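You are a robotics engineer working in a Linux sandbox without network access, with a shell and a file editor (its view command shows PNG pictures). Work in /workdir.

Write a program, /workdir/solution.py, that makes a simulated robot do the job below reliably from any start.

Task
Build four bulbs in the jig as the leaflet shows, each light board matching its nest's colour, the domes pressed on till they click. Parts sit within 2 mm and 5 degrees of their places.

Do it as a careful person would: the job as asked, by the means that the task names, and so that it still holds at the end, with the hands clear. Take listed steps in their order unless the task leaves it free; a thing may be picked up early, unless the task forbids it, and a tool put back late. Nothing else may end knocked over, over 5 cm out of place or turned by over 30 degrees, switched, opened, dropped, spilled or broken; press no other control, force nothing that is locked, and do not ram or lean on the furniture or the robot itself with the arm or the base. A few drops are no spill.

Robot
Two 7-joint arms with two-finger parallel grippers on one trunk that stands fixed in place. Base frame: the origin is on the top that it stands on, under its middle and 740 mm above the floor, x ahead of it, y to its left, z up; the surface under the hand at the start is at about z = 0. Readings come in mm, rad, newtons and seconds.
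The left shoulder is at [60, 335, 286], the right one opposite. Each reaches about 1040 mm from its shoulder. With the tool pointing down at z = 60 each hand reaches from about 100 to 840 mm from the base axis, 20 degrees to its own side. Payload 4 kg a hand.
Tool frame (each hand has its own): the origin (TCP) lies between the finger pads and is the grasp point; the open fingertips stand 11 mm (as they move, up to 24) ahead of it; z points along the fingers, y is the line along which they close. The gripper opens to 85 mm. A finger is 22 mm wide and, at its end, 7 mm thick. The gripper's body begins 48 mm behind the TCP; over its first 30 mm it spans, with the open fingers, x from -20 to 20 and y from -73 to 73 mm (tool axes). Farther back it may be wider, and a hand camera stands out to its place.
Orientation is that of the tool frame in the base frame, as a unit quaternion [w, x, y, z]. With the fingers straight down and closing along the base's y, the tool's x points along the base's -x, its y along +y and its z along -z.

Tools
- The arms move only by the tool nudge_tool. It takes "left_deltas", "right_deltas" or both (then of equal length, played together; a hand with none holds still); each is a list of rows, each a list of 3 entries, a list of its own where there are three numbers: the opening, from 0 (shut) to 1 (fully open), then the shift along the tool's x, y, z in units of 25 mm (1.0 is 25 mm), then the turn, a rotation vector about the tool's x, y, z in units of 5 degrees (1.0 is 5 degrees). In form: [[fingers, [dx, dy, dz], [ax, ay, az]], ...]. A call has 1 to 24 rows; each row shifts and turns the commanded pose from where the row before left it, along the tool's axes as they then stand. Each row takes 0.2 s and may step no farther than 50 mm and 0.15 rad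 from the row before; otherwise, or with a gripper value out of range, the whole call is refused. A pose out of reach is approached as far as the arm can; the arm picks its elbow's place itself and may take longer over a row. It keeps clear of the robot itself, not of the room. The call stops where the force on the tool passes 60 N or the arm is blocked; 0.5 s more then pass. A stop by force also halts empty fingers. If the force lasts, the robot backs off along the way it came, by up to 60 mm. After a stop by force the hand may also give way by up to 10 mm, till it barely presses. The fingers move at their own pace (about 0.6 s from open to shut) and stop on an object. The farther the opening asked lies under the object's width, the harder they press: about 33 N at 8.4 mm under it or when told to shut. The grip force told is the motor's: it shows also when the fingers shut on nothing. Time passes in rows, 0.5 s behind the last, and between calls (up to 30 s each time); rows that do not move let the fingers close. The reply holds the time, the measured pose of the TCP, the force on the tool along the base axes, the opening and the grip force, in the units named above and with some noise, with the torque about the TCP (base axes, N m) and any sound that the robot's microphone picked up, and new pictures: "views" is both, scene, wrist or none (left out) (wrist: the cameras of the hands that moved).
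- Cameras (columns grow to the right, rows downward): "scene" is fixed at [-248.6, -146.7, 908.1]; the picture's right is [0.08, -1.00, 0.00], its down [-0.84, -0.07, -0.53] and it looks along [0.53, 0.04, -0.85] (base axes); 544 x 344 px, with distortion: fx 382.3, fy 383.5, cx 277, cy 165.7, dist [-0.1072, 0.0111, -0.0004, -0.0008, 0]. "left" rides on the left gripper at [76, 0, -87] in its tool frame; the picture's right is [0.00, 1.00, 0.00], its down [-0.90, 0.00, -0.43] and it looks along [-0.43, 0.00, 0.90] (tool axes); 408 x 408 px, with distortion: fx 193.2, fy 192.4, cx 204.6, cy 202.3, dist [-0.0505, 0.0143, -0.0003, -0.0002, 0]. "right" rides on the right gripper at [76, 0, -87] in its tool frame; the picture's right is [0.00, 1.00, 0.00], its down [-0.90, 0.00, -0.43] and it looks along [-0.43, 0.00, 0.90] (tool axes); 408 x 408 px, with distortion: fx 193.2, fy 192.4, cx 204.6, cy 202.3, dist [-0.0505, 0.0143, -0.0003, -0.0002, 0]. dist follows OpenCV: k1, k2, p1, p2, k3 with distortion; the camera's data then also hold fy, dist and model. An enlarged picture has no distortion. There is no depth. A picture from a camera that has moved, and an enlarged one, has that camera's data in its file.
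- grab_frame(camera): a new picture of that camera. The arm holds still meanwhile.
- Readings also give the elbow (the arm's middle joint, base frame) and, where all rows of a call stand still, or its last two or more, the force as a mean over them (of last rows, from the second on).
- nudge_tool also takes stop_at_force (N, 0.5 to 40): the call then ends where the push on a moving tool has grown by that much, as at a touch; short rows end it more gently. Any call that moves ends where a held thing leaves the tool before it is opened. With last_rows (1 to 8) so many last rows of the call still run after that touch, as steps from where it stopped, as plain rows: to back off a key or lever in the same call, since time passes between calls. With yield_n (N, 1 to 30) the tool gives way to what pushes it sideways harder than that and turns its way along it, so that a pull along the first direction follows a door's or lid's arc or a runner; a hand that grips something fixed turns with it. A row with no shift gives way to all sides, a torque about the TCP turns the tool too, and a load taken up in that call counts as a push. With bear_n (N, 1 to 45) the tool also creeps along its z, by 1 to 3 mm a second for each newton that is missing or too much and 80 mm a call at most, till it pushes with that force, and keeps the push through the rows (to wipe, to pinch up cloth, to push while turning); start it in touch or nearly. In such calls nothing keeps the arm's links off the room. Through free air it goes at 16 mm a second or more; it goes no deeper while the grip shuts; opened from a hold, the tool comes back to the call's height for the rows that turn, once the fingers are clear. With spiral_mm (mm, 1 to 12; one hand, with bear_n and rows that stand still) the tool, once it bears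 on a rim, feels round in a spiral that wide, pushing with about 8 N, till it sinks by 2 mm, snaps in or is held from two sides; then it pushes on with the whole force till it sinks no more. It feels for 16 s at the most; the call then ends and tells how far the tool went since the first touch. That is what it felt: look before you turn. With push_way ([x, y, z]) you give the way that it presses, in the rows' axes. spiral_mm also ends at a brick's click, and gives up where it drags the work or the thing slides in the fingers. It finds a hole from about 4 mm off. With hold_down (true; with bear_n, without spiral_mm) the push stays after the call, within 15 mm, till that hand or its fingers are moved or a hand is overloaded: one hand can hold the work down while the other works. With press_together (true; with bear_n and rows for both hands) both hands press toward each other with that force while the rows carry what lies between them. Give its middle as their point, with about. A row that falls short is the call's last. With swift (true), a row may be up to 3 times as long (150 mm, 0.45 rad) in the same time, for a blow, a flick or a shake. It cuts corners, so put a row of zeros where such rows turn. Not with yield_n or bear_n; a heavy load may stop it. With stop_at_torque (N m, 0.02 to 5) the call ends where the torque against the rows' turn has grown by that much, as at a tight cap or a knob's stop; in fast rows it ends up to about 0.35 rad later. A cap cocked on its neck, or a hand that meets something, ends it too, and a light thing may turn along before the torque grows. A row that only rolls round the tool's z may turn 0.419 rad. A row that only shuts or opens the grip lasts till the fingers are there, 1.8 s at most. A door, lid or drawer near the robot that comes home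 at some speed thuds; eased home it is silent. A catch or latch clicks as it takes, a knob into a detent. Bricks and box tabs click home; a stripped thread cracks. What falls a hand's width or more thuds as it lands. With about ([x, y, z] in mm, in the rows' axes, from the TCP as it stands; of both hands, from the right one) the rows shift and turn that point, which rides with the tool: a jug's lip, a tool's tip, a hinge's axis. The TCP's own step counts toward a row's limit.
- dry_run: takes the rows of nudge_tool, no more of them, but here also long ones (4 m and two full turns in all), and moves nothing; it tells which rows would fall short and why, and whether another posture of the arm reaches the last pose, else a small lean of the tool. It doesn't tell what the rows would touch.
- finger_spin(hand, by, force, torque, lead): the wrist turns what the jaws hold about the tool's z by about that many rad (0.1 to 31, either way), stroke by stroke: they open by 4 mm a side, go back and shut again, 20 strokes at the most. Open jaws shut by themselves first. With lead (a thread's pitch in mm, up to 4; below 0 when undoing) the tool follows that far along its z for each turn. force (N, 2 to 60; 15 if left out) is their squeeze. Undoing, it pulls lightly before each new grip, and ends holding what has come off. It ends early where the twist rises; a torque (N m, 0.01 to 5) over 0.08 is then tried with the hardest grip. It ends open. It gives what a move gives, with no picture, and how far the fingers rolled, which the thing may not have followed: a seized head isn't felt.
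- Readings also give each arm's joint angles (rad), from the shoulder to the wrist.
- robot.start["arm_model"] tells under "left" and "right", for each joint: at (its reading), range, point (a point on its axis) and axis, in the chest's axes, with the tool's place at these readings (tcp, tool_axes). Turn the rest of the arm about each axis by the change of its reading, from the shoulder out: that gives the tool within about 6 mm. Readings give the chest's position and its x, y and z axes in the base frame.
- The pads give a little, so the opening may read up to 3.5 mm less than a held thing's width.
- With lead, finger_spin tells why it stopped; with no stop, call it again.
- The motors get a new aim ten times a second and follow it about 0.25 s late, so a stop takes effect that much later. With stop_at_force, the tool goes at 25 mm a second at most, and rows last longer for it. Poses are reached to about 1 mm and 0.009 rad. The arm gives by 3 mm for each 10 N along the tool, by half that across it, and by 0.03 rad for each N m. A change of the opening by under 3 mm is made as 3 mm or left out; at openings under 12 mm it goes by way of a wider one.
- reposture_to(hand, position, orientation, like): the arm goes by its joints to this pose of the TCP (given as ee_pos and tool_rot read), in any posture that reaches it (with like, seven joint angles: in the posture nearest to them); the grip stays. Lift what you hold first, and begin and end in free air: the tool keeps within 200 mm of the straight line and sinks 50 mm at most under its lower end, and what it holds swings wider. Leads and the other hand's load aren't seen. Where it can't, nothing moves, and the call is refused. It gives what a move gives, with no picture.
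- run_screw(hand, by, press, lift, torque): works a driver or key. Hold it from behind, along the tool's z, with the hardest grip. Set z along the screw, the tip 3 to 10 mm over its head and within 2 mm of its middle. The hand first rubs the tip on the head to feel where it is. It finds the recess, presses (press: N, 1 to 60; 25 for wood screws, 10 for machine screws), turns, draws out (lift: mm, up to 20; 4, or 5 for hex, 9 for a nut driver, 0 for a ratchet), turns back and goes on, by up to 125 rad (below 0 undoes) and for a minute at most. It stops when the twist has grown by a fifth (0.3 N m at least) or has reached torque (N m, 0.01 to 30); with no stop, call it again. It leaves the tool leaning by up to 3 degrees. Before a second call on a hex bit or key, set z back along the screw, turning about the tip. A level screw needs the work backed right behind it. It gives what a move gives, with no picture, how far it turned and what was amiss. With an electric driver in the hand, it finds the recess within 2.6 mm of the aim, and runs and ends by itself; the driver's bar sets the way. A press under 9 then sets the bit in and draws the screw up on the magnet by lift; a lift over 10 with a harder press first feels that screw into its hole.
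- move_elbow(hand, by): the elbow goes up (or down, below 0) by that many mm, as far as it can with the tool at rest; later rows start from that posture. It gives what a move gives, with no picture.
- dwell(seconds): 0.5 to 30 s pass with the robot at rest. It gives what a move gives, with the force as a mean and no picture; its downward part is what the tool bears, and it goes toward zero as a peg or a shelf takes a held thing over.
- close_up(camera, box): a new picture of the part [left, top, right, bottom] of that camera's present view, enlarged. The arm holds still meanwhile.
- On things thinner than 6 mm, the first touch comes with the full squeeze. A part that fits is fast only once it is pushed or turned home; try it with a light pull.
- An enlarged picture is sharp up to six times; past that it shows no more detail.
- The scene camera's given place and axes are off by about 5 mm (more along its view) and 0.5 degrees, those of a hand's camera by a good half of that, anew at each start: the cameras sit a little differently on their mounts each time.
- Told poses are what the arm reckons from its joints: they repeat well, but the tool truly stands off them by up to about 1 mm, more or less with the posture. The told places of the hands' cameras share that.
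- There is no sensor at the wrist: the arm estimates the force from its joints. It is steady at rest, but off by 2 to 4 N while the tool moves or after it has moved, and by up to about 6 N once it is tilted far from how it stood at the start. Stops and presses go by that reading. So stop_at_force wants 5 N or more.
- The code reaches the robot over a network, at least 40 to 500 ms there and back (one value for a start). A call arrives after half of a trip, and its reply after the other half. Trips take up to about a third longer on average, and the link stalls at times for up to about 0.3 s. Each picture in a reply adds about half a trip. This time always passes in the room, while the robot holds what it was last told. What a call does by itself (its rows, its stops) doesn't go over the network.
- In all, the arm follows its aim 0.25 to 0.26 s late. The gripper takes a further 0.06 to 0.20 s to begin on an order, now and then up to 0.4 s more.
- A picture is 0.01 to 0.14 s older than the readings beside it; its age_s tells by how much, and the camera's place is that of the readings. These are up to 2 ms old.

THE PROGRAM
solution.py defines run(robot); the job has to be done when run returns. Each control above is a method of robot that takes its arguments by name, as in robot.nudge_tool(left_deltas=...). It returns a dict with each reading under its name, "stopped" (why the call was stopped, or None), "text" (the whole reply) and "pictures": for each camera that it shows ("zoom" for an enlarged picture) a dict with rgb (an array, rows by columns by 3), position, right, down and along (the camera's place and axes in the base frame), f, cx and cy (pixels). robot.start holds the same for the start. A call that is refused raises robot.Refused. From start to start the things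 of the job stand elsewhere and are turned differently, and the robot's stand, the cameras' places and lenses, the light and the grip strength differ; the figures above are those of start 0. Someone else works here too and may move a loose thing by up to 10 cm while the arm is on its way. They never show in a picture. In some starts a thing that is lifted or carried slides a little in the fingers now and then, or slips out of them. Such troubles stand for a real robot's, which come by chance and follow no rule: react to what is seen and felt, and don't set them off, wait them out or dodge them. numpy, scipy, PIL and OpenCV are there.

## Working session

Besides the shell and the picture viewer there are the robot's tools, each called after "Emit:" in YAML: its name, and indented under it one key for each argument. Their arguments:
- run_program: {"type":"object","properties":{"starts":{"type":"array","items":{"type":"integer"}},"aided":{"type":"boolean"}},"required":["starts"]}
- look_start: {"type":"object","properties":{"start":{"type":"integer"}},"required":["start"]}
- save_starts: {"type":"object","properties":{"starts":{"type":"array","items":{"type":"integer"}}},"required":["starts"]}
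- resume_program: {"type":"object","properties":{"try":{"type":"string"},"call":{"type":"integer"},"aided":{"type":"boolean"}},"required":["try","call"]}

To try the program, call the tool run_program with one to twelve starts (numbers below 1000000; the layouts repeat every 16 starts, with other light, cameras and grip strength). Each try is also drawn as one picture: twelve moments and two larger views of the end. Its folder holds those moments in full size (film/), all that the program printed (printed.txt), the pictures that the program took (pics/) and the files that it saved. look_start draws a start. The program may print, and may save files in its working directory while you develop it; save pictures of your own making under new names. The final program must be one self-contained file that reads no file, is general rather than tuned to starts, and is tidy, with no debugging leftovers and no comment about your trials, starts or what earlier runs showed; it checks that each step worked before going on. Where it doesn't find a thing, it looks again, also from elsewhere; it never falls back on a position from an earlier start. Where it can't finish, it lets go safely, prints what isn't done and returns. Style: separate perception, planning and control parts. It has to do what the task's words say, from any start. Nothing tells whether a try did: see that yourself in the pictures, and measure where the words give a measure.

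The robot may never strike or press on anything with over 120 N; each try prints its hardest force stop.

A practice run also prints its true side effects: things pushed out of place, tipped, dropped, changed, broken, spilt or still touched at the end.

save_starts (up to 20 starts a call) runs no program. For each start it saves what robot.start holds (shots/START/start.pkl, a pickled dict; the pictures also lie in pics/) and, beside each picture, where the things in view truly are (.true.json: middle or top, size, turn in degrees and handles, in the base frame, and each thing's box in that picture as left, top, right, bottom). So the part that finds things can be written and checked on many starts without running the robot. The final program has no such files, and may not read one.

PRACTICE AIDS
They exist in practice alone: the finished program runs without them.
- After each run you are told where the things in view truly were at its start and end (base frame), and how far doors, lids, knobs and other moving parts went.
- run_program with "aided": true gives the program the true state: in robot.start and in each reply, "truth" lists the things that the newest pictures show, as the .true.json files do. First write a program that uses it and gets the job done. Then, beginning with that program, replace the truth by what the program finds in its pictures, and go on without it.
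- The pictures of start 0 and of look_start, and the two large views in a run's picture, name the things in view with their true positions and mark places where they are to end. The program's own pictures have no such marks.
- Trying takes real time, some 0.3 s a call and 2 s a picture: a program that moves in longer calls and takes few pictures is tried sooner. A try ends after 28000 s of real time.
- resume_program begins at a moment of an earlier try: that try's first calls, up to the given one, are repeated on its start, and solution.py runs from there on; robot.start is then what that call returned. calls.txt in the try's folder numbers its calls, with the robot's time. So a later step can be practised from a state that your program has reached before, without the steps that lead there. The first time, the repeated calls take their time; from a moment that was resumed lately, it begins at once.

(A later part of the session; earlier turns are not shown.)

```bash
cd /workdir && ls -la . dev dev/src 2>/dev/null | head -100; cat dev/build.sh
```

```text
.:
total 144
drwxr-xr-x  9 agent agent   4096 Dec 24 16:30 .
drwxr-xr-x 22 root  root    4096 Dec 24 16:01 ..
drwxr-xr-x  2 agent agent   4096 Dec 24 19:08 __pycache__
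drwxr-xr-x  3 agent agent   4096 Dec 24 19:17 dev
drwxr-xr-x  2 agent agent   4096 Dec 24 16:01 pics
drwxr-xr-x 50 agent agent   4096 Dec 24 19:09 runs
drwxr-xr-x 22 agent agent   4096 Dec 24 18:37 shots
-rw-r--r--  1 agent agent 103937 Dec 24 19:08 solution.py
drwxr-xr-x  2 agent agent   4096 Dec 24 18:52 src
drwxr-xr-x  3 agent agent   4096 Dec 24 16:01 start0

dev:
total 148
drwxr-xr-x 3 agent agent 4096 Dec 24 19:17 .
drwxr-xr-x 9 agent agent 4096 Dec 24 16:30 ..
-rw-r--r-- 1 agent agent 2751 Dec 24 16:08 base.py
-rwxr-xr-x 1 agent agent  237 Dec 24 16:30 build.sh
-rw-r--r-- 1 agent agent  756 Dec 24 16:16 cam.py
-rw-r--r-- 1 agent agent  841 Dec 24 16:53 crops.py
-rw-r--r-- 1 agent agent  239 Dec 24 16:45 data.py
-rw-r--r-- 1 agent agent 8589 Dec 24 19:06 fake.py
-rw-r--r-- 1 agent agent    0 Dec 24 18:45 fake_more.py
-rw-r--r-- 1 agent agent 2112 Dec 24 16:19 k2.py
-rw-r--r-- 1 agent agent 1714 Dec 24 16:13 kin.py
-rw-r--r-- 1 agent agent  691 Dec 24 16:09 mont.py
-rw-r--r-- 1 agent agent  705 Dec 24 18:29 pm.py
-rw-r--r-- 1 agent agent 1189 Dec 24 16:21 rect.py
-rw-r--r-- 1 agent agent 1127 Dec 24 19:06 rp.py
drwxr-xr-x 2 agent agent 4096 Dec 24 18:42 src_v1
-rw-r--r-- 1 agent agent 1336 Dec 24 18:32 stats.py
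-rw-r--r-- 1 agent agent  709 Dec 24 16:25 t1.py
-rw-r--r-- 1 agent agent 1893 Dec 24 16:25 t2.py
-rw-r--r-- 1 agent agent  960 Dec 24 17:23 t_bench.py
-rw-r--r-- 1 agent agent 1528 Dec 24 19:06 t_hover.py
-rw-r--r-- 1 agent agent  508 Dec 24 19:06 t_like.py
-rw-r--r-- 1 agent agent  639 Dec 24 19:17 t_odd.py
-rw-r--r-- 1 agent agent 1723 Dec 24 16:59 t_parts.py
-rw-r--r-- 1 agent agent  751 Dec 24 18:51 t_path.py
-rw-r--r-- 1 agent agent 3957 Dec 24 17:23 t_plan.py
-rw-r--r-- 1 agent agent  889 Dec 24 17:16 t_why.py
-rw-r--r-- 1 agent agent 1070 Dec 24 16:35 truth.py
-rw-r--r-- 1 agent agent  953 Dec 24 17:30 util.py
-rw-r--r-- 1 agent agent  440 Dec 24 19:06 v_hover.py
-rw-r--r-- 1 agent agent 2894 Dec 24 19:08 x_drop.py
-rw-r--r-- 1 agent agent 4396 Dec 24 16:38 x_phys.py
-rw-r--r-- 1 agent agent  735 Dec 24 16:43 x_press.py
-rw-r--r-- 1 agent agent  808 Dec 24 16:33 x_survey.py
-rw-r--r-- 1 agent agent 1601 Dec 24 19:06 z_dev.py
#!/bin/bash
# usage: build.sh [extra files]  -> solution.py
cd /workdir; cat src/*.py "$@" | python3 -c "import sys; sys.stdout.write(sys.stdin.read().rstrip()+'\n')" > solution.py; python3 -m py_compile solution.py && wc -l solution.py
```

```bash
cd /workdir && wc src/*.py && cat src/a_head.py src/b_models.py src/c_fit.py
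```

```text
  109   345  2948 src/a_head.py
  258  1339 11312 src/b_models.py
  179  1043  9091 src/c_fit.py
  161  1005  8053 src/d_bench.py
  174  1100  8936 src/d_parts.py
  105   601  5306 src/e_close.py
  172  1097  8962 src/f_kin.py
  401  2413 19954 src/g_plan.py
  146   643  6606 src/h_arm.py
  354  1758 18274 src/i_job.py
 2059 11344 99442 total
"""Builds four bulbs in the jig, step by step as the leaflet shows.

The file has five parts: models of the things, perception, planning, control and the job itself.
Lengths are in mm, angles in rad, forces in N; places are in the base frame unless said otherwise.
"""
import itertools
from contextlib import suppress
from dataclasses import dataclass, field, replace
from functools import cached_property

import cv2
import numpy as np
from scipy.optimize import least_squares
from scipy.sparse.csgraph import dijkstra
from scipy.spatial.transform import Rotation

# ======================================================================================
# Geometry
# ======================================================================================

X, Y, UP = np.eye(3)
TOOL_DOWN = np.diag([-1.0, 1.0, -1.0])


class Setback(Exception):
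    """A step didn't work; the job goes on with another try."""


class Lost(Setback):
    """A part isn't where it was thought to be."""

    def __init__(self, part, message):
        super().__init__(message)
        self.part = part


def unit(v):
    return v / np.maximum(np.linalg.norm(v, axis=-1, keepdims=True), 1e-12)


def wrap(angle):
    return (angle + np.pi) % (2 * np.pi) - np.pi


def turn(rotvec):
    return Rotation.from_rotvec(rotvec).as_matrix()


def heading(angle):
    return np.array([np.cos(angle), np.sin(angle), 0.0])


def angle_between(a, b):
    return float(np.arccos(np.clip(unit(a) @ unit(b), -1, 1)))


def turn_onto(a, b):
    """The smallest rotation that takes direction a to direction b."""
    return turn(unit(np.cross(a, b) + 1e-12 * X) * angle_between(a, b))


def tool_axes(yaw, pitch=0.0):
    """Tool axes for a hand whose camera looks toward the heading yaw; pitch lifts the fingertips that way."""
    return turn(yaw * UP) @ TOOL_DOWN @ turn(-pitch * Y)


def flat_distance(a, b):
    return float(np.linalg.norm((a - b)[:2]))


@dataclass
class Pose:
    """A frame: its origin, and its axes as the columns of rot."""
    pos: np.ndarray
    rot: np.ndarray

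    def __matmul__(self, other):
        return Pose(self.apply(other.pos), self.rot @ other.rot)

    def apply(self, points):
        return points @ self.rot.T + self.pos

    def local(self, points):
        return (points - self.pos) @ self.rot

    def inverse(self):
        return Pose(-self.pos @ self.rot, self.rot.T)

    def shifted(self, by):
        return Pose(self.pos + by, self.rot)

    @property
    def axis(self):
        return self.rot[:, 2]


def differ(a, b, distance, angle):
    """Whether two poses are farther apart, or more turned, than this."""
    return np.linalg.norm(a.pos - b.pos) > distance or Rotation.from_matrix(a.rot.T @ b.rot).magnitude() > angle


def standing(x, y, z=0.0, angle=0.0):
    return Pose(np.array([x, y, z], float), turn(angle * UP))


def grid(*axes):
    return np.stack(np.meshgrid(*axes), -1).reshape(-1, len(axes)).astype(float)


# ======================================================================================
# Models of the things
# ======================================================================================

class Shape:
    """A round body, given by the (radius, height) outline of its half section, anticlockwise."""
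    CELL = 0.25

    def __init__(self, outline, creases=()):
        self.outline = np.array(outline, float)
        self.creases = np.array(creases, float).reshape(-1, 2)
        self.radius, self.height = self.outline.max(0)
        mirrored = self.outline * [-1, 1]
        width = int((self.radius + 2) / self.CELL)
        solid = np.zeros((int((self.height + 4) / self.CELL), 2 * width), np.uint8)
        for half in (self.outline, mirrored):
            cv2.fillPoly(solid, [np.round((half + [0, 2]) / self.CELL + [width, 0]).astype(np.int32)], 1)
        self.solid = cv2.erode(solid, np.ones((3, 3), np.uint8))[:, width:].astype(bool)

    def contains(self, points):
        row = np.round((points[..., 2] + 2) / self.CELL).astype(int).clip(0, self.solid.shape[0] - 1)
        col = np.round(np.hypot(points[..., 0], points[..., 1]) / self.CELL).astype(int)
        return self.solid[row, col.clip(0, self.solid.shape[1] - 1)]

    def edges(self, eye, spacing):
        """Points and directions of the creases and outlines that are seen from eye (own frame)."""
        points, directions = [], []
        side = np.diff(self.outline, axis=0)
        length = np.linalg.norm(side, axis=1)
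        normal = side[:, ::-1] * [1, -1] / length[:, None]
        level = (normal * (self.outline[:-1] - [0, eye[2]])).sum(1)
        away, bearing = np.hypot(eye[0], eye[1]) + 1e-9, np.arctan2(eye[1], eye[0])

        def add_ring(radius, height, between=None):
            phi = np.linspace(-np.pi, np.pi, max(8, int(2 * np.pi * radius / spacing)), endpoint=False)
            if between:
                facing = [normal[k, 0] * away * np.cos(phi) > level[k] for k in between]
                phi = phi[facing[0] != facing[1]]
            c, s = np.cos(phi + bearing), np.sin(phi + bearing)
            points.append(np.stack([radius * c, radius * s, height + 0 * c], 1))
            directions.append(np.stack([-s, c, 0 * c], 1))

        for radius, height in self.creases:
            add_ring(radius, height)
        for k in range(1, len(side)):
            if not (np.abs(self.creases - self.outline[k]).sum(1) < 0.1).any():
                add_ring(*self.outline[k], between=(k - 1, k))
        for k in np.flatnonzero((normal[:, 0] > 0.05) & (np.abs(level) < np.abs(normal[:, 0]) * away)):
            count = max(1, int(length[k] / spacing))
            along = self.outline[k] + side[k] * (np.arange(count)[:, None] + 0.5) / count
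            for sign in (-1, 1):
                out = heading(bearing + sign * np.arccos(level[k] / (normal[k, 0] * away)))
                points.append(along[:, :1] * out + along[:, 1:] * UP)
                directions.append(np.tile(unit(side[k, 0] * out + side[k, 1] * UP), (count, 1)))
        points, directions = np.vstack(points), np.vstack(directions)
        sight = unit(eye - points)
        hidden = self.contains(points[:, None] + sight[:, None] * np.arange(0.8, 70, 0.8)[:, None]).any(1)
        keep = ~hidden & (np.abs((sight * directions).sum(1)) < 0.97)
        return points[keep], directions[keep]


def dome_outline():
    arc = np.radians(np.arange(0, 91, 7.5))
    return [(0, 0), (26.3, 0), (27.1, 6), (27.5, 12)] + list(zip(27.5 * np.cos(arc), 17 + 27.5 * np.sin(arc)))


SHAPES = {
    "nest": Shape([(13.5, 0), (19, 0), (19, 22), (15, 22), (13.5, 20), (13.5, 0)],
                  [(19, 22), (15, 22), (13.5, 20)]),
    "housing": Shape([(0, 0), (8, 0), (13, 6), (13, 24), (18, 36), (26, 54), (26, 56), (23.1, 56),
                      (23.1, 61.2), (22.4, 62), (21.3, 62), (20.5, 61.2), (20.5, 56), (17.5, 56),
                      (10.5, 26), (10.5, 14), (0, 14)],
                     [(26, 56), (22.4, 62), (21.3, 62), (20.5, 56), (17.5, 56)]),
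    "driver": Shape([(0, 0), (9, 0), (10, 1), (10, 29.3), (8, 30), (8, 39), (0, 39)], [(10, 29.3)]),
    "sink": Shape([(0, 0), (20, 0), (20, 14), (18.5, 14), (17.5, 12.6), (17.5, 11), (0, 11)],
                  [(20, 14), (18.5, 14), (17.5, 11)]),
    "board": Shape([(0, 0), (17, 0), (17, 1.6), (7, 1.6), (7, 12.6), (6.3, 13.4), (0, 13.4)],
                   [(17, 1.6), (6.3, 13.4), (7, 1.6)]),
    "dome": Shape(dome_outline()),
}

# Tilts, in degrees, at which the parts are laid out, and at which they can come to rest after a fall.
SUPPLIED_TILTS = {"housing": (0, 74), "driver": (0,), "sink": (0,), "board": (0,), "dome": (0,)}
RESTING_TILTS = {"housing": (0, 74, 180), "driver": (0, 90), "sink": (0, 90, 180), "board": (0, 130, 180),
                 "dome": (0, 180)}

NEST_FLOOR, NEST_PITCH = 10.0, 80.0
JIG_PLATE, LABEL_OFFSET = ((-170, -52), (170, 32)), -38.0
TRAY_PLATE, TRAY_FLOOR, TRAY_TOP = ((-74, -74), (74, 74)), 6.0, 24.0
LEAFLET_WIDTH, LEAFLET_TOP, LEAFLET_DEPTH = 420.0, (149.0, 257.0), 175.0
FINGER_HALF_WIDTH, FULL_OPENING = 11.0, 85.0


def fingertip_reach(opening):
    """How far the fingertips stand ahead of the TCP."""
    return 24.0 - 57.0 + np.sqrt(57.0 ** 2 - (opening / 2 - 5.8) ** 2)


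def rim_points(kind, count):
    """Points on the rims that span a part, in its own frame."""
    outline = SHAPES[kind].outline
    rims = outline[cv2.convexHull(outline.astype(np.float32), returnPoints=False)[:, 0]]
    return np.array([r * heading(a) + z * UP for r, z in rims for a in np.arange(count) * 2 * np.pi / count])


RIMS = {kind: rim_points(kind, 16) for kind in RESTING_TILTS}


def resting_pose(kind, tilt, yaw):
    """How a part lies on a level top, tilted toward the heading yaw, with its middle over the origin."""
    rot = turn(yaw * UP) @ turn(tilt * Y)
    pos = -rot[:, 2] * SHAPES[kind].height / 2
    pos[2] = -(RIMS[kind] @ rot[2]).min()
    return Pose(pos, rot)


def to_box(points, low, high):
    beyond = np.maximum(np.array(low) - points, points - np.array(high))
    return np.linalg.norm(np.maximum(beyond, 0), axis=-1) + np.minimum(beyond.max(-1), 0)


def to_cylinder(points, radius, bottom, top):
    section = np.stack([np.hypot(points[..., 0], points[..., 1]), points[..., 2]], -1)
    return to_box(section, (-radius, bottom), (radius, top))


def to_rod(points, start, end, radius):
    start, along = np.array(start, float), np.subtract(end, start)
    share = np.clip((points - start) @ along / (along @ along), 0, 1)
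    return np.linalg.norm(points - start - share[..., None] * along, axis=-1) - radius


def to_trunk(points):
    """Distance to the robot's trunk: a foot, a bracket, a leaning mast and its head."""
    return np.minimum.reduce([
        to_cylinder(points, 52, -50, 47), to_cylinder(points, 42, 0, 90),
        to_box(points, (-116, -29, 82), (80, 29, 110)),
        to_rod(points, (0, 0, 107), (-112, 0, 830), 21), to_rod(points, (-108, -40, 840), (-108, 40, 840), 80)])


def to_leaflet(points):
    back, top = LEAFLET_TOP
    front = points[..., 1:] @ unit(np.array([-top, back]))
    bounds = to_box(points, (-LEAFLET_WIDTH / 2, -5, -50), (LEAFLET_WIDTH / 2, LEAFLET_DEPTH, top + 5))
    return np.maximum(front, bounds)


def to_tray(points):
    (left, near), (right, far) = TRAY_PLATE
    return np.minimum(to_box(points, (left, near, -50), (right, far, TRAY_FLOOR)),
                      to_cylinder(np.abs(points) - [40, 40, 0], 19.5, -50, TRAY_TOP))


def to_jig(points):
    (left, near), (right, far) = JIG_PLATE
    folded = points.copy()
    folded[..., 0] = np.abs(np.abs(points[..., 0]) - NEST_PITCH) - NEST_PITCH / 2
    return np.minimum(to_box(points, (left, near, -50), (right, far, NEST_FLOOR)),
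                      to_cylinder(folded, 19, 0, NEST_FLOOR + SHAPES["nest"].height))


@dataclass(eq=False)
class Part:
    kind: str
    pose: Pose
    colour: str = None
    score: float = 0.0

    @property
    def middle(self):
        return self.pose.apply(SHAPES[self.kind].height / 2 * UP)

    @property
    def tilt(self):
        return angle_between(self.pose.axis, UP)

    @property
    def upright(self):
        return self.tilt < 0.1

    @property
    def lying(self):
        return np.sin(self.tilt) > 0.1

    @property
    def upside_down(self):
        return self.tilt > 1.9

    def distance(self, points):
        local, shape = self.pose.local(points), SHAPES[self.kind]
        if self.kind == "housing":
            return np.minimum.reduce([to_cylinder(local, 26, 44, 62), to_cylinder(local, 21.5, 30, 44),
                                      to_cylinder(local, 15.5, 0, 30)])
        if self.kind == "dome":
            return np.maximum(to_rod(local, (0, 0, 0), (0, 0, 17), 27.5), -local[..., 2])
        if self.kind == "board":
            return np.minimum(to_cylinder(local, 17, 0, 2), to_cylinder(local, 7, 0, shape.height))
        return to_cylinder(local, shape.radius, 0, shape.height + (self.kind == "driver"))


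def settled(part, tilt):
    """The part after it has come to rest on the table at this tilt."""
    pose = resting_pose(part.kind, tilt, np.arctan2(part.pose.axis[1], part.pose.axis[0]))
    return Part(part.kind, pose.shifted(part.middle * [1, 1, 0]), part.colour, score=1.0)


@dataclass(eq=False)
class Nest:
    pose: Pose
    colour: str
    holds: dict = field(default_factory=dict)


@dataclass
class Bench:
    """What is known of the bench. The y axes of wall and leaflet point into them; top outlines the table."""
    columns: list
    leaflet: Pose = None
    wall: Pose = None
    jig: Pose = None
    tray: Pose = None
    top: np.ndarray = field(default_factory=lambda: np.zeros((0, 2), np.float32))
    nests: list = field(default_factory=list)
    parts: list = field(default_factory=list)
    tumbled: set = field(default_factory=set)

    @property
    def built(self):
        return [part for nest in self.nests for part in nest.holds.values()]

    def to_tall(self, points):
        """Distance to the trunk, the arms' columns, the leaflet and the wall."""
        distances = [to_trunk(points)] + [to_cylinder(points - [x, y, 0], 52, -50, 290) for x, y in self.columns]
        if self.leaflet:
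            distances += [to_leaflet(self.leaflet.local(points)), -self.wall.local(points)[..., 1]]
        return np.minimum.reduce(distances)

    def to_jig(self, points):
        return to_jig(self.jig.local(points)) if self.jig else np.full(points.shape[:-1], np.inf)

    def to_tray(self, points):
        return to_tray(self.tray.local(points)) if self.tray else np.full(points.shape[:-1], np.inf)

    def from_edge(self, points):
        """How far points lie inside the table's outline."""
        return np.array([cv2.pointPolygonTest(self.top, (float(x), float(y)), True) for x, y, _ in points])

    def floor_at(self, point):
        """The height of the level top under a point."""
        under = point * [1, 1, 0] - 20 * UP
        return TRAY_FLOOR if self.to_tray(under) < -8 else NEST_FLOOR if self.to_jig(under) < -4 else 0.0

    def stack_under(self, part):
        """The built parts that a loose one lies on."""
        return [built for nest in self.nests for built in nest.holds.values()
                if flat_distance(nest.pose.pos, part.middle) < 20]


# ======================================================================================
# Perception: pictures, and fitting a shape to their edges
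# ======================================================================================

class View:
    """An enlarged (distortion-free) picture, with the camera's told and corrected frames."""
    DIRECTIONS = 12

    def __init__(self, picture, correction=None):
        self.picture = picture
        self.rgb = np.asarray(picture["rgb"])
        self.focal = float(picture["f"])
        self.centre = np.array([picture["cx"], picture["cy"]], float)
        self.told = camera_frame(picture)
        self.camera = self.told @ correction if correction else self.told
        self.cover, self.tint, self.brightness, self.masks = None, None, None, {}
        log = cv2.GaussianBlur(np.log(self.rgb.astype(np.float32) + 12), (0, 0), 0.9)
        gx, gy = (cv2.Sobel(log, cv2.CV_32F, *d, scale=1 / 8) for d in ((1, 0), (0, 1)))
        self.tensor = np.stack([(gx * gx).mean(2), (gx * gy).mean(2), (gy * gy).mean(2)], 2)
        self.grain = max(0.012, 3 * float(np.sqrt(np.median(self.tensor[..., 0] + self.tensor[..., 2]))))

    def reduced(self, factor):
        """The same view with fewer pixels."""
        size = round(self.rgb.shape[0] * factor)
        factor = size / self.rgb.shape[0]
        cx, cy = (self.centre + 0.5) * factor - 0.5
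        rgb = cv2.resize(self.rgb, (size, round(self.rgb.shape[1] * factor)), interpolation=cv2.INTER_AREA)
        view = View({**self.picture, "rgb": rgb, "f": self.focal * factor, "cx": cx, "cy": cy})
        view.camera, view.cover = self.camera, self.cover
        return view

    @cached_property
    def ridges(self):
        """For each direction of edge, how plainly one runs through each pixel, from 0 to 255."""
        maps = np.zeros((self.DIRECTIONS, *self.rgb.shape[:2]), np.uint8)
        for k, angle in enumerate(np.arange(self.DIRECTIONS) * np.pi / self.DIRECTIONS):
            contrast = self.contrast(self.tensor, np.cos(angle), np.sin(angle))
            ridge = cv2.morphologyEx(contrast, cv2.MORPH_TOPHAT, np.ones((9, 9)))
            maps[k, 1:-1, 1:-1] = (255 * ridge / (cv2.dilate(ridge, np.ones((3, 3))) + self.grain))[1:-1, 1:-1]
        return maps

    @staticmethod
    def contrast(tensor, nx, ny):
        """The contrast of an edge with the normal (nx, ny)."""
        across = tensor[..., 0] * nx * nx + 2 * tensor[..., 1] * nx * ny + tensor[..., 2] * ny * ny
        along = tensor[..., 0] + tensor[..., 2] - across
        return np.maximum(np.sqrt(np.maximum(across, 0)) - np.sqrt(np.maximum(along, 0)), 0).astype(np.float32)

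    def strength(self, contrast):
        """How plain an edge of this contrast is, from 0 to 1."""
        return contrast / (contrast + self.grain)

    def project(self, points):
        local = self.camera.local(points)
        return self.centre + self.focal * local[..., :2] / np.maximum(local[..., 2:], 1e-6)

    def ray(self, pixels):
        plane = (np.asarray(pixels, float) - self.centre) / self.focal
        return np.concatenate([plane, np.ones_like(plane[..., :1])], -1) @ self.camera.rot.T

    def on_level(self, pixels, height):
        ray = self.ray(pixels)
        return self.camera.pos + ray * (height - self.camera.pos[2]) / np.minimum(ray[..., 2:], -1e-6)

    def inside(self, pixels, margin=2):
        return ((pixels >= margin) & (pixels < np.array(self.rgb.shape[1::-1]) - 1 - margin)).all(-1)

    def sample(self, image, pixels):
        grid = np.atleast_2d(pixels.astype(np.float32)).reshape(-1, pixels.shape[-2], 2)
        values = cv2.remap(image, grid, None, cv2.INTER_LINEAR, borderMode=cv2.BORDER_REPLICATE)
        return values.reshape(pixels.shape[:-1] + image.shape[2:])

    def lookup(self, image, pixels):
        """The image's nearest values; those of its border for pixels outside."""
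        at = np.clip(pixels + 0.5, 0, np.array(image.shape[1::-1]) - 1).astype(int)
        return image[at[..., 1], at[..., 0]]

    def scale_at(self, point):
        """Pixels per mm."""
        return self.focal / self.camera.local(point)[2]


def camera_frame(picture):
    axes = np.array([picture[k] for k in ("right", "down", "along")], float).T
    return Pose(np.array(picture["position"], float), Rotation.from_matrix(axes).as_matrix())


@dataclass
class Outline:
    """Where a shape's edges should lie in a view."""
    points: np.ndarray
    pixels: np.ndarray
    normals: np.ndarray


@dataclass
class Fit:
    """A shape's pose, the share of its edges that were found, and those edges."""
    pose: Pose
    support: float
    found: Outline = None


def outline_in(view, shape, pose, hidden=None, spacing=1.5):
    points, directions = shape.edges(pose.local(view.camera.pos), spacing)
    points, directions = pose.apply(points), directions @ pose.rot.T
    pixels = view.project(points)
    tangent = unit(view.project(points + 0.1 * directions) - pixels)
    keep = view.inside(pixels)
    if hidden:
        keep &= ~hidden(points)
    return Outline(points[keep], pixels[keep], tangent[keep, ::-1] * [1, -1])


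def edge_scores(view, outline, shifts):
    """The mean edge strength along an outline, for each shift of it in the picture."""
    direction = np.arctan2(outline.normals[:, 1], outline.normals[:, 0])
    bins = np.round(direction * view.DIRECTIONS / np.pi).astype(int) % view.DIRECTIONS
    at = np.round(outline.pixels + shifts[:, None]).astype(int)
    rows, cols = at[..., 1].clip(0, view.rgb.shape[0] - 1), at[..., 0].clip(0, view.rgb.shape[1] - 1)
    return view.ridges[bins, rows, cols].mean(1) / 255


def slide_to_edges(view, shape, pose, moves, reach, hidden):
    """Searches up to reach mm around pose for the shift that lays the outline on most edges."""
    middle = pose.apply(0.7 * shape.height * UP)
    scale = view.scale_at(middle)
    outline = outline_in(view, shape, pose, hidden, spacing=max(3.0, 2 / scale))
    if len(outline.points) < 8:
        return pose, 0.0
    steps = np.arange(-reach * scale, reach * scale + 0.01, 1.5 if scale > 2 else 1.0)
    shifts = grid(steps, steps)
    scores = edge_scores(view, outline, shifts)
    slope = (view.project(middle + moves) - view.project(middle)).T
    return pose.shifted(np.linalg.pinv(slope) @ shifts[scores.argmax()] @ moves), float(scores.max())


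def nearest_edges(view, outline, reach):
    """For each outline point: the offset along its normal to the best edge near by, and its strength."""
    steps = np.arange(-reach - 0.5, reach + 0.51, 0.5)
    tensor = view.sample(view.tensor, outline.pixels[:, None] + steps[:, None] * outline.normals[:, None])
    profile = view.strength(view.contrast(tensor, outline.normals[:, :1], outline.normals[:, 1:]))
    profile = cv2.GaussianBlur(profile, (5, 1), 1.0, borderType=cv2.BORDER_REPLICATE)
    before, here, after = profile[:, :-2], profile[:, 1:-1], profile[:, 2:]
    peaks = np.where((here >= before) & (here > after), here, 0)
    best = (peaks * np.exp(-(steps[1:-1] / reach) ** 2)).argmax(1)
    a, b, c = (v[np.arange(len(best)), best] for v in (before, here, after))
    fraction = np.clip(0.5 * (a - c) / np.minimum(a - 2 * b + c, -1e-6), -0.5, 0.5)
    return steps[1:-1][best] + 0.5 * fraction, peaks[np.arange(len(best)), best]


def fit_shape(view, shape, pose, moves, turns=(), reach=0.0, hidden=None):
    """Moves a shape along the directions moves, and about the axes turns, onto the picture's edges."""
    moves, turns = np.array(moves, float), np.array(turns, float).reshape(-1, 3)
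    if reach:
        pose, _ = slide_to_edges(view, shape, pose, moves, reach, hidden)
    scale = view.scale_at(pose.pos)
    for window in (4.0, 4.0, 3.0, 2.5, 2.0, 2.0):
        outline = outline_in(view, shape, pose, hidden, spacing=max(1.2, 1.5 / scale))
        if len(outline.points) < 12:
            return Fit(pose, 0.0)
        offset, strength = nearest_edges(view, outline, max(1.5, window * min(1.0, scale / 4)))
        pivot = outline.points.mean(0)
        motions = [m + 0 * outline.points for m in moves]
        motions += [np.cross(t, outline.points - pivot) / shape.radius for t in turns]
        slope = np.stack([((view.project(outline.points + 0.1 * m) - outline.pixels) * outline.normals).sum(1)
                          for m in motions], 1) / 0.1
        step = np.zeros(len(motions))
        for _ in range(4):
            weight = strength ** 2 / (1 + ((offset - slope @ step) / (0.3 * window)) ** 2)
            step = np.linalg.solve((slope.T * weight) @ slope + 0.02 * scale ** 2 * np.eye(len(step)),
                                   (slope.T * weight) @ offset)
        rot = turn(step[len(moves):] @ turns / shape.radius)
        pose = Pose(pivot + rot @ (pose.pos - pivot) + step[:len(moves)] @ moves, rot @ pose.rot)
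    good = (strength > 0.3) & (np.abs(offset - slope @ step) < max(0.8, 0.25 * scale))
    found = outline.pixels + offset[:, None] * outline.normals
    return Fit(pose, float(good.mean()), Outline(outline.points[good], found[good], outline.normals[good]))
```

```bash
cd /workdir && cat src/d_bench.py src/d_parts.py
```

```text
# ======================================================================================
# Perception: colours, and the things that stay on the bench
# ======================================================================================

def chroma(view):
    """Warmth (red over blue), greenness and brightness of each pixel, on a log scale."""
    red, green, blue = np.moveaxis(np.log(cv2.GaussianBlur(view.rgb.astype(np.float32), (0, 0), 1.2) + 4), 2, 0)
    return red - blue, green - (red + blue) / 2, (red + green + blue) / 3


def table_tint(views):
    """The warmth of the table top, the commonest of the bluer colours, as this camera shows it."""
    warmth = np.concatenate([chroma(view)[0][::4, ::4].ravel() for view in views])
    counts, edges = np.histogram(warmth[warmth < np.percentile(warmth, 60)], bins=100, range=(-1.5, 0.5))
    return float(edges[np.convolve(counts, np.hanning(9), "same").argmax()] + 0.01)


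def sort_colours(view, tint):
    """Gives a view its masks: for each class of colour, how far each pixel belongs to it, from 0 to 1."""
    def over(values, threshold, width):
        return np.clip((values - threshold) / width + 0.5, 0, 1)

    warmth, greenness, brightness = chroma(view)
    warmth = warmth - tint
    table = over(-np.abs(warmth - 0.02), -0.18, 0.08)
    sums = cv2.GaussianBlur(cv2.resize(np.dstack([table * brightness, table]), (32, 32), interpolation=cv2.INTER_AREA),
                            (0, 0), 3.0)
    level = (sums[..., 0] + 1e-3 * np.median(brightness)) / (sums[..., 1] + 1e-3)
    brightness = brightness - cv2.resize(level, brightness.shape[::-1])
    slope = np.sqrt(view.tensor[..., 0] + view.tensor[..., 2])
    busy = over(cv2.GaussianBlur(slope, (0, 0), 1.5), 0.025 + 0.4 * view.grain, 0.015)
    table *= (1 - over(brightness, 0.4, 0.2)) * (1 - busy * over(brightness, 0.03, 0.1))
    grey = np.maximum(over(warmth, 0.2, 0.08), over(brightness, 0.55, 0.2) * over(warmth, 0.05, 0.1))
    grey *= over(-warmth, -0.85, 0.15)
    light = grey * over(brightness, -0.05, 0.3)
    view.tint, view.brightness = tint, brightness
    view.masks = {
        "table": table,
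        "grey": grey,
        "light": light,
        "dark": grey * over(-brightness, 0.1, 0.2),
        "plain": light * over(-slope, -0.03 - 0.6 * view.grain, 0.02),
        "warm": over(warmth, 0.65, 0.3),
        "orange": over(warmth, 0.7, 0.3) * over(0.25 * (warmth + tint) - greenness, 0.0, 0.1),
        "blue": over(-warmth, -0.02, 0.15) * over(brightness, -0.25, 0.2) * (1 - table),
    }
    return view


def agreement(views, marks, places):
    """For each place (x, y, angle) of a thing: how well its marks (points, mask, sign) fit the views."""
    c, s = np.cos(places[:, 2:]), np.sin(places[:, 2:])
    total = np.zeros(len(places))
    for points, mask, sign in marks:
        x, y, z = points.T
        world = np.stack([places[:, :1] + c * x - s * y, places[:, 1:2] + s * x + c * y, z + 0 * c], -1)
        votes, seen = 0, 0
        for view in views:
            pixels = view.project(world)
            inside = view.inside(pixels)
            votes, seen = votes + inside * (2 * view.lookup(view.masks[mask], pixels) - 1), seen + inside
        total += sign * (votes / np.maximum(seen, 1)).mean(1)
    return total / sum(abs(sign) for _, _, sign in marks)


def find_place(views, marks, places, step):
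    """The best pose for a thing with these marks(margin), searched from coarse to fine; and its score."""
    rough = [(points[::1 + len(points) // 16], mask, sign) for points, mask, sign in marks(step / 2)]
    scores = np.concatenate([agreement(views, rough, batch) for batch in np.array_split(places, 20)])
    around = grid(*[(-1, 0, 1)] * 3) * [1, 1, 2 / np.ptp(rough[0][0][:, 0])]
    found = []
    for place in places[np.argsort(-scores)[:6]]:
        for size in step * 0.75 ** np.arange(2, 12):
            trials = place + size * around
            scores = agreement(views, marks(max(4.0, size)), trials)
            place = trials[scores.argmax()]
        found.append((scores.max(), place))
    score, (x, y, angle) = max(found, key=lambda entry: entry[0])
    return standing(x, y, angle=angle), score


def border(low, high, margin, height=0.0):
    """Points round a rectangle, margin outside of it."""
    (left, near), (right, far) = np.subtract(low, margin), np.add(high, margin)
    corners = np.array([(left, near), (right, near), (right, far), (left, far)])
    points = np.vstack([np.linspace(a, b, 12, endpoint=False) for a, b in zip(corners, np.roll(corners, -1, 0))])
    return np.column_stack([points, np.full(len(points), height)])


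def label_points(k):
    return border((-28, -10), (28, 10), -2.0, NEST_FLOOR) + [(k - 1.5) * NEST_PITCH, LABEL_OFFSET, 0]


def leaflet_marks(margin):
    length = np.hypot(*LEAFLET_TOP)
    lean = np.array([X, [0, *np.divide(LEAFLET_TOP, length)], 0 * UP])
    inner, outer = (border((-LEAFLET_WIDTH / 2, 0), (LEAFLET_WIDTH / 2, length), m) @ lean for m in (-margin, margin))
    return [(inner[inner[:, 2] < 150], "light", 1), (outer[outer[:, 2] < 150], "table", 1)]


def jig_marks(margin):
    labels = np.vstack([label_points(k)[::3] for k in range(4)])
    rings = np.vstack([[(k - 1.5) * NEST_PITCH, 0, 32] + 17 * heading(a) for k in range(4) for a in range(6)])
    return [(border(*JIG_PLATE, -margin, NEST_FLOOR), "table", -1), (border(*JIG_PLATE, margin), "table", 1),
            (labels, "grey", -0.5), (rings, "light", -0.5)]


def tray_marks(margin):
    return [(border(*TRAY_PLATE, -margin, TRAY_FLOOR), "dark", 1), (border(*TRAY_PLATE, margin), "table", 1)]


def extend_table(bench, views):
    """Widens the table's outline by all of its top that the views show."""
    seen = [view.on_level(np.argwhere(cv2.erode(view.masks["table"], np.ones((9, 9)))[::4, ::4] > 0.9)[:, ::-1] * 4, 0)
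            for view in views]
    seen = np.vstack([bench.top] + [points[np.linalg.norm(points, axis=1) < 1100, :2] for points in seen])
    if len(seen):
        bench.top = cv2.convexHull(seen.astype(np.float32), clockwise=False)[:, 0]


def find_wall(hull, leaflet):
    """The table's back edge: the longest side of its outline behind the leaflet."""
    sides = [standing(*a, angle=np.arctan2(*(a - b)[::-1])) for a, b in zip(hull, np.roll(hull, -1, 0))]
    lengths = np.linalg.norm(hull - np.roll(hull, -1, 0), axis=1)
    behind = [(length, side) for length, side in zip(lengths, sides)
              if angle_between(side.rot[:, 1], leaflet.rot[:, 1]) < 0.6 and side.local(leaflet.pos)[1] < -100]
    if behind:
        return max(behind, key=lambda entry: entry[0])[1]
    return leaflet.shifted(LEAFLET_DEPTH * leaflet.rot[:, 1])


def find_bench(views, bench):
    """Leaflet, wall, jig and tray, as far as the views show them."""
    def places(step, span, turns):
        spots = grid(np.arange(-100, 950, step), np.arange(-700, 450, step), np.arange(turns) * span / turns)
        points = spots * [1, 1, 0]
        shown = [v.inside(v.project(points)) * (1 - v.lookup(v.masks["table"], v.project(points))) for v in views]
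        return spots[np.max(shown, 0) > 0.5]

    extend_table(bench, views)
    leaflet, score = find_place(views, leaflet_marks, places(40, 2 * np.pi, 24), 40)
    if score > 0.4:
        bench.leaflet, bench.wall = leaflet, find_wall(bench.top, leaflet)
    jig, score = find_place(views, jig_marks, places(24, 2 * np.pi, 36), 24)
    if score > 0.4:
        bench.jig = jig
    tray, score = find_place(views, tray_marks, places(30, np.pi / 2, 6), 30)
    if score > 0.3:
        bench.tray = tray


def label_colour(views, jig, k):
    """The colour of the label at nest k, or None."""
    votes = {"orange": 0.0, "blue": 0.0}
    for view, colour in itertools.product(views, votes):
        pixels = view.project(jig.apply(label_points(k)))
        votes[colour] += (view.lookup(view.masks[colour], pixels) * view.inside(pixels)).sum()
    best, other = sorted(votes, key=votes.get, reverse=True)
    return best if votes[best] > 10 + 3 * votes[other] else None


# ======================================================================================
# Perception: loose parts
# ======================================================================================

PAINTS = {"housing": ("light", 0.65), "dome": ("plain", 0.7), "sink": ("grey", 0.95), "driver": ("warm", 0.3),
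          "orange": ("orange", 0.7), "blue": ("blue", 0.4)}
LIKELY, SEARCH_SCALE = 0.22, 1.3


def silhouette(view, part):
    return cv2.convexHull(view.project(part.pose.apply(RIMS[part.kind])).astype(np.float32))[:, 0]


def probes(view, part):
    """Pixels inside a part's silhouette, pixels round it, and the share of it that is in the picture."""
    hull = silhouette(view, part)
    lengths = np.concatenate([[0], np.cumsum(np.linalg.norm(hull - np.roll(hull, -1, 0), axis=1))])
    ring = np.stack([np.interp(np.linspace(0, lengths[-1], 32, endpoint=False), lengths[:-1], column,
                               period=lengths[-1]) for column in hull.T], 1)
    shown, centre = view.inside(ring), ring.mean(0)
    spokes = ring[shown] - centre
    inner = np.vstack([centre + share * spokes for share in (0.4, 0.65, 0.85)])
    return inner, centre + spokes + unit(spokes) * (4 + 2.5 * view.scale_at(part.middle)), shown.mean()


def hollowness(view, part):
    """How much darker the middle of a part's top is than its rim; much for a housing, little for a dome."""
    ring = np.array([heading(a) for a in np.arange(24) * np.pi / 12])
    top = SHAPES[part.kind].height * (0.92 if part.kind == "housing" else 0.55) * UP
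    rim, middle = (np.median(view.lookup(view.brightness, view.project(part.pose.apply(r * ring + top))))
                   for r in (21.5, 11))
    return rim - middle


def likeness(view, part):
    """How much the view shows this part where it is said to be: by edges, colour and surroundings."""
    inner, outer, shown = probes(view, part)
    outline = outline_in(view, SHAPES[part.kind], part.pose, view.cover, max(2.0, 2 / view.scale_at(part.middle)))
    if shown < 0.6 or len(outline.points) < 8:
        return 0.0
    mask, enough = PAINTS[part.colour or part.kind]
    paint = min(1.0, view.lookup(view.masks[mask], inner).mean() / enough)
    if part.kind in ("housing", "dome") and part.tilt < 0.1:
        paint *= np.clip(0.75 + (hollowness(view, part) - 0.15) * (3 if part.kind == "housing" else -3), 0.2, 1)
    solid = 1 - view.lookup(view.masks["table" if part.kind == "housing" else "bare"], inner).mean()
    apart = min(1.0, view.lookup(view.masks["ground"], outer).mean() / 0.85)
    edges = edge_scores(view, outline, np.zeros((1, 2)))[0]
    return float(edges * paint * solid * apart * shown * (0.55 if part.tilt > 2.5 else 1.0))


def shows_gone(view, part):
    """Whether the view shows the bare table or tray where the part should be."""
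    if view.camera.local(part.middle)[2] < 50:
        return False
    inner, _, shown = probes(view, part)
    return shown > 0.5 and view.lookup(view.masks["bare"], inner).mean() > 0.65


def mark_backdrop(view, bench):
    """Adds masks of where the view shows the known things, and of what a part may be seen against."""
    size = view.rgb.shape[1::-1]
    across, down = ((np.arange(n // 4) + 0.5) * 4 - 0.5 for n in size)
    pixels = grid(across, down)
    levels = [z for z in (5, 20, 40, 60, 85, 110, 140, 170, 205, 240, 290, 350) if z < view.camera.pos[2] - 20]
    points = np.stack([view.on_level(pixels, z) for z in levels])
    tall = (bench.to_tall(points) < 3).any(0) | (np.linalg.norm(points[0] - view.camera.pos, axis=1) > 750)
    if view.cover:
        tall |= view.cover(points[0])
    jig = (bench.to_jig(points[:2]) < 3).any(0)
    for part in bench.built:
        jig |= (part.distance(points[:6]) < 4).any(0)
    tray = (bench.to_tray(points[:2]) < 3).any(0)
    tall, jig, tray = (cv2.resize(m.reshape(len(down), -1).astype(np.float32), size) for m in (tall, jig, tray))
    masks = view.masks
    masks["open"] = (1 - tall) * (1 - jig)
    masks["bare"] = np.maximum(masks["table"], masks["open"] * tray * masks["grey"] * (view.brightness < 0))
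    masks["ground"] = np.maximum.reduce([masks["table"], 0.7 * tall, 0.9 * jig, tray * (1 - masks["light"] / 2)])


def blob_middles(view, mask, least):
    """Pixels in the middle of the mask's patches that are at least so many mm in radius."""
    depth = cv2.distanceTransform(np.pad(mask > 0.5, 1).astype(np.uint8), cv2.DIST_L2, 5)[1:-1, 1:-1]
    peaks = np.argwhere((depth >= cv2.dilate(depth, np.ones((9, 9)))) & (depth > 1.5))
    middles = []
    for pixel in peaks[np.argsort(-depth[tuple(peaks.T)])][:, ::-1]:
        scale = view.scale_at(view.on_level(pixel, 20))
        if depth[tuple(pixel[::-1])] > least * scale and all(np.linalg.norm(pixel - m) > 16 * scale for m in middles):
            middles.append(pixel)
    return middles[:25]


def guesses(view):
    """Pixels that may show a part, each with the kinds and colours that it may be."""
    masks = view.masks
    warm = cv2.dilate(masks["warm"], np.ones((3, 3)))
    blue = cv2.morphologyEx(masks["blue"], cv2.MORPH_CLOSE, np.ones((7, 7)))
    for mask, least, sorts in (
            (masks["grey"] * (1 - masks["bare"]), 7, [("housing", None), ("dome", None), ("sink", None)]),
            (warm, 2, [("driver", None), ("board", "orange")]), (blue, 2, [("board", "blue")])):
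        for pixel in blob_middles(view, mask * masks["open"], least):
            yield pixel, sorts


def fit_resting(view, part, reach=0.0):
    return fit_shape(view, SHAPES[part.kind], part.pose, (X, Y), [UP] if part.lying else [], reach, view.cover)


def best_part_at(view, bench, pixel, kind, colour):
    """The resting pose of this kind of part that fits best round a pixel."""
    def trial(tilt, yaw):
        rest = resting_pose(kind, tilt, yaw).shifted(bench.floor_at(view.on_level(pixel, 10)) * UP)
        bulk = rest.apply(0.65 * shape.height * UP)
        pose = rest.shifted(view.on_level(pixel, bulk[2]) - bulk)
        part = Part(kind, slide_to_edges(view, shape, pose, np.array([X, Y]), 16.0, view.cover)[0], colour)
        part.score = likeness(view, part)
        return part, yaw

    shape, found = SHAPES[kind], []
    for tilt in np.radians((RESTING_TILTS if kind in bench.tumbled else SUPPLIED_TILTS)[kind]):
        trials = [trial(tilt, yaw) for yaw in (np.arange(16) * np.pi / 8 if np.sin(tilt) > 0.1 else [0.0])]
        for step in (0.13, 0.065) if len(trials) > 1 else ():
            trials = sorted(trials, key=lambda entry: -entry[0].score)[:3]
            trials += [trial(tilt, yaw + sign * step) for part, yaw in trials for sign in (-1, 1)
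                       if part.score > LIKELY / 3]
        found.append(max(trials, key=lambda entry: entry[0].score)[0])
    found = [part for part in found if part.score > LIKELY / 2]
    for part in found:
        part.pose = fit_resting(view, part).pose
        part.score = likeness(view, part)
    return max(found, key=lambda part: part.score, default=None)


def overlap(view, part, other):
    """The share of the smaller of two parts' silhouettes that the larger one covers."""
    a, b = silhouette(view, part), silhouette(view, other)
    return cv2.intersectConvexConvex(a, b)[0] / min(cv2.contourArea(a), cv2.contourArea(b))


def overview(view, bench):
    """The view at the scale at which parts are looked for, with all its masks."""
    scale = view.scale_at(view.on_level(np.array(view.rgb.shape[1::-1]) / 2, 20))
    rough = view if scale < 1.2 * SEARCH_SCALE else sort_colours(view.reduced(SEARCH_SCALE / scale), view.tint)
    mark_backdrop(rough, bench)
    return rough


def parts_in(view, rough, bench):
    """The loose parts that one view shows: found in its overview, and placed by the view itself."""
    found = [best_part_at(rough, bench, pixel, *sort) for pixel, sorts in guesses(rough) for sort in sorts]
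    parts = []
    for part in sorted(filter(None, found), key=lambda part: -part.score):
        if part.score > LIKELY and all(overlap(view, part, other) < 0.5 for other in parts + bench.built):
            parts.append(part)
    for part in parts if rough is not view else []:
        part.pose = fit_resting(view, part, reach=3.0).pose
    return parts


def clash(part, other):
    """Whether two sightings can't both be true."""
    return min(part.distance(other.middle), other.distance(part.middle)) < 6


def take_stock(bench, views):
    """Brings the list of loose parts up to date with new views."""
    overviews = [overview(view, bench) for view in views]
    seen = [part for view, rough in zip(views, overviews) for part in parts_in(view, rough, bench)]
    parts = []
    for part in sorted(seen, key=lambda part: -part.score) + bench.parts:
        if not any(clash(part, other) for other in parts) and not any(shows_gone(view, part) for view in overviews):
            parts.append(part)
    bench.parts = sorted(parts, key=lambda part: -part.score)
```

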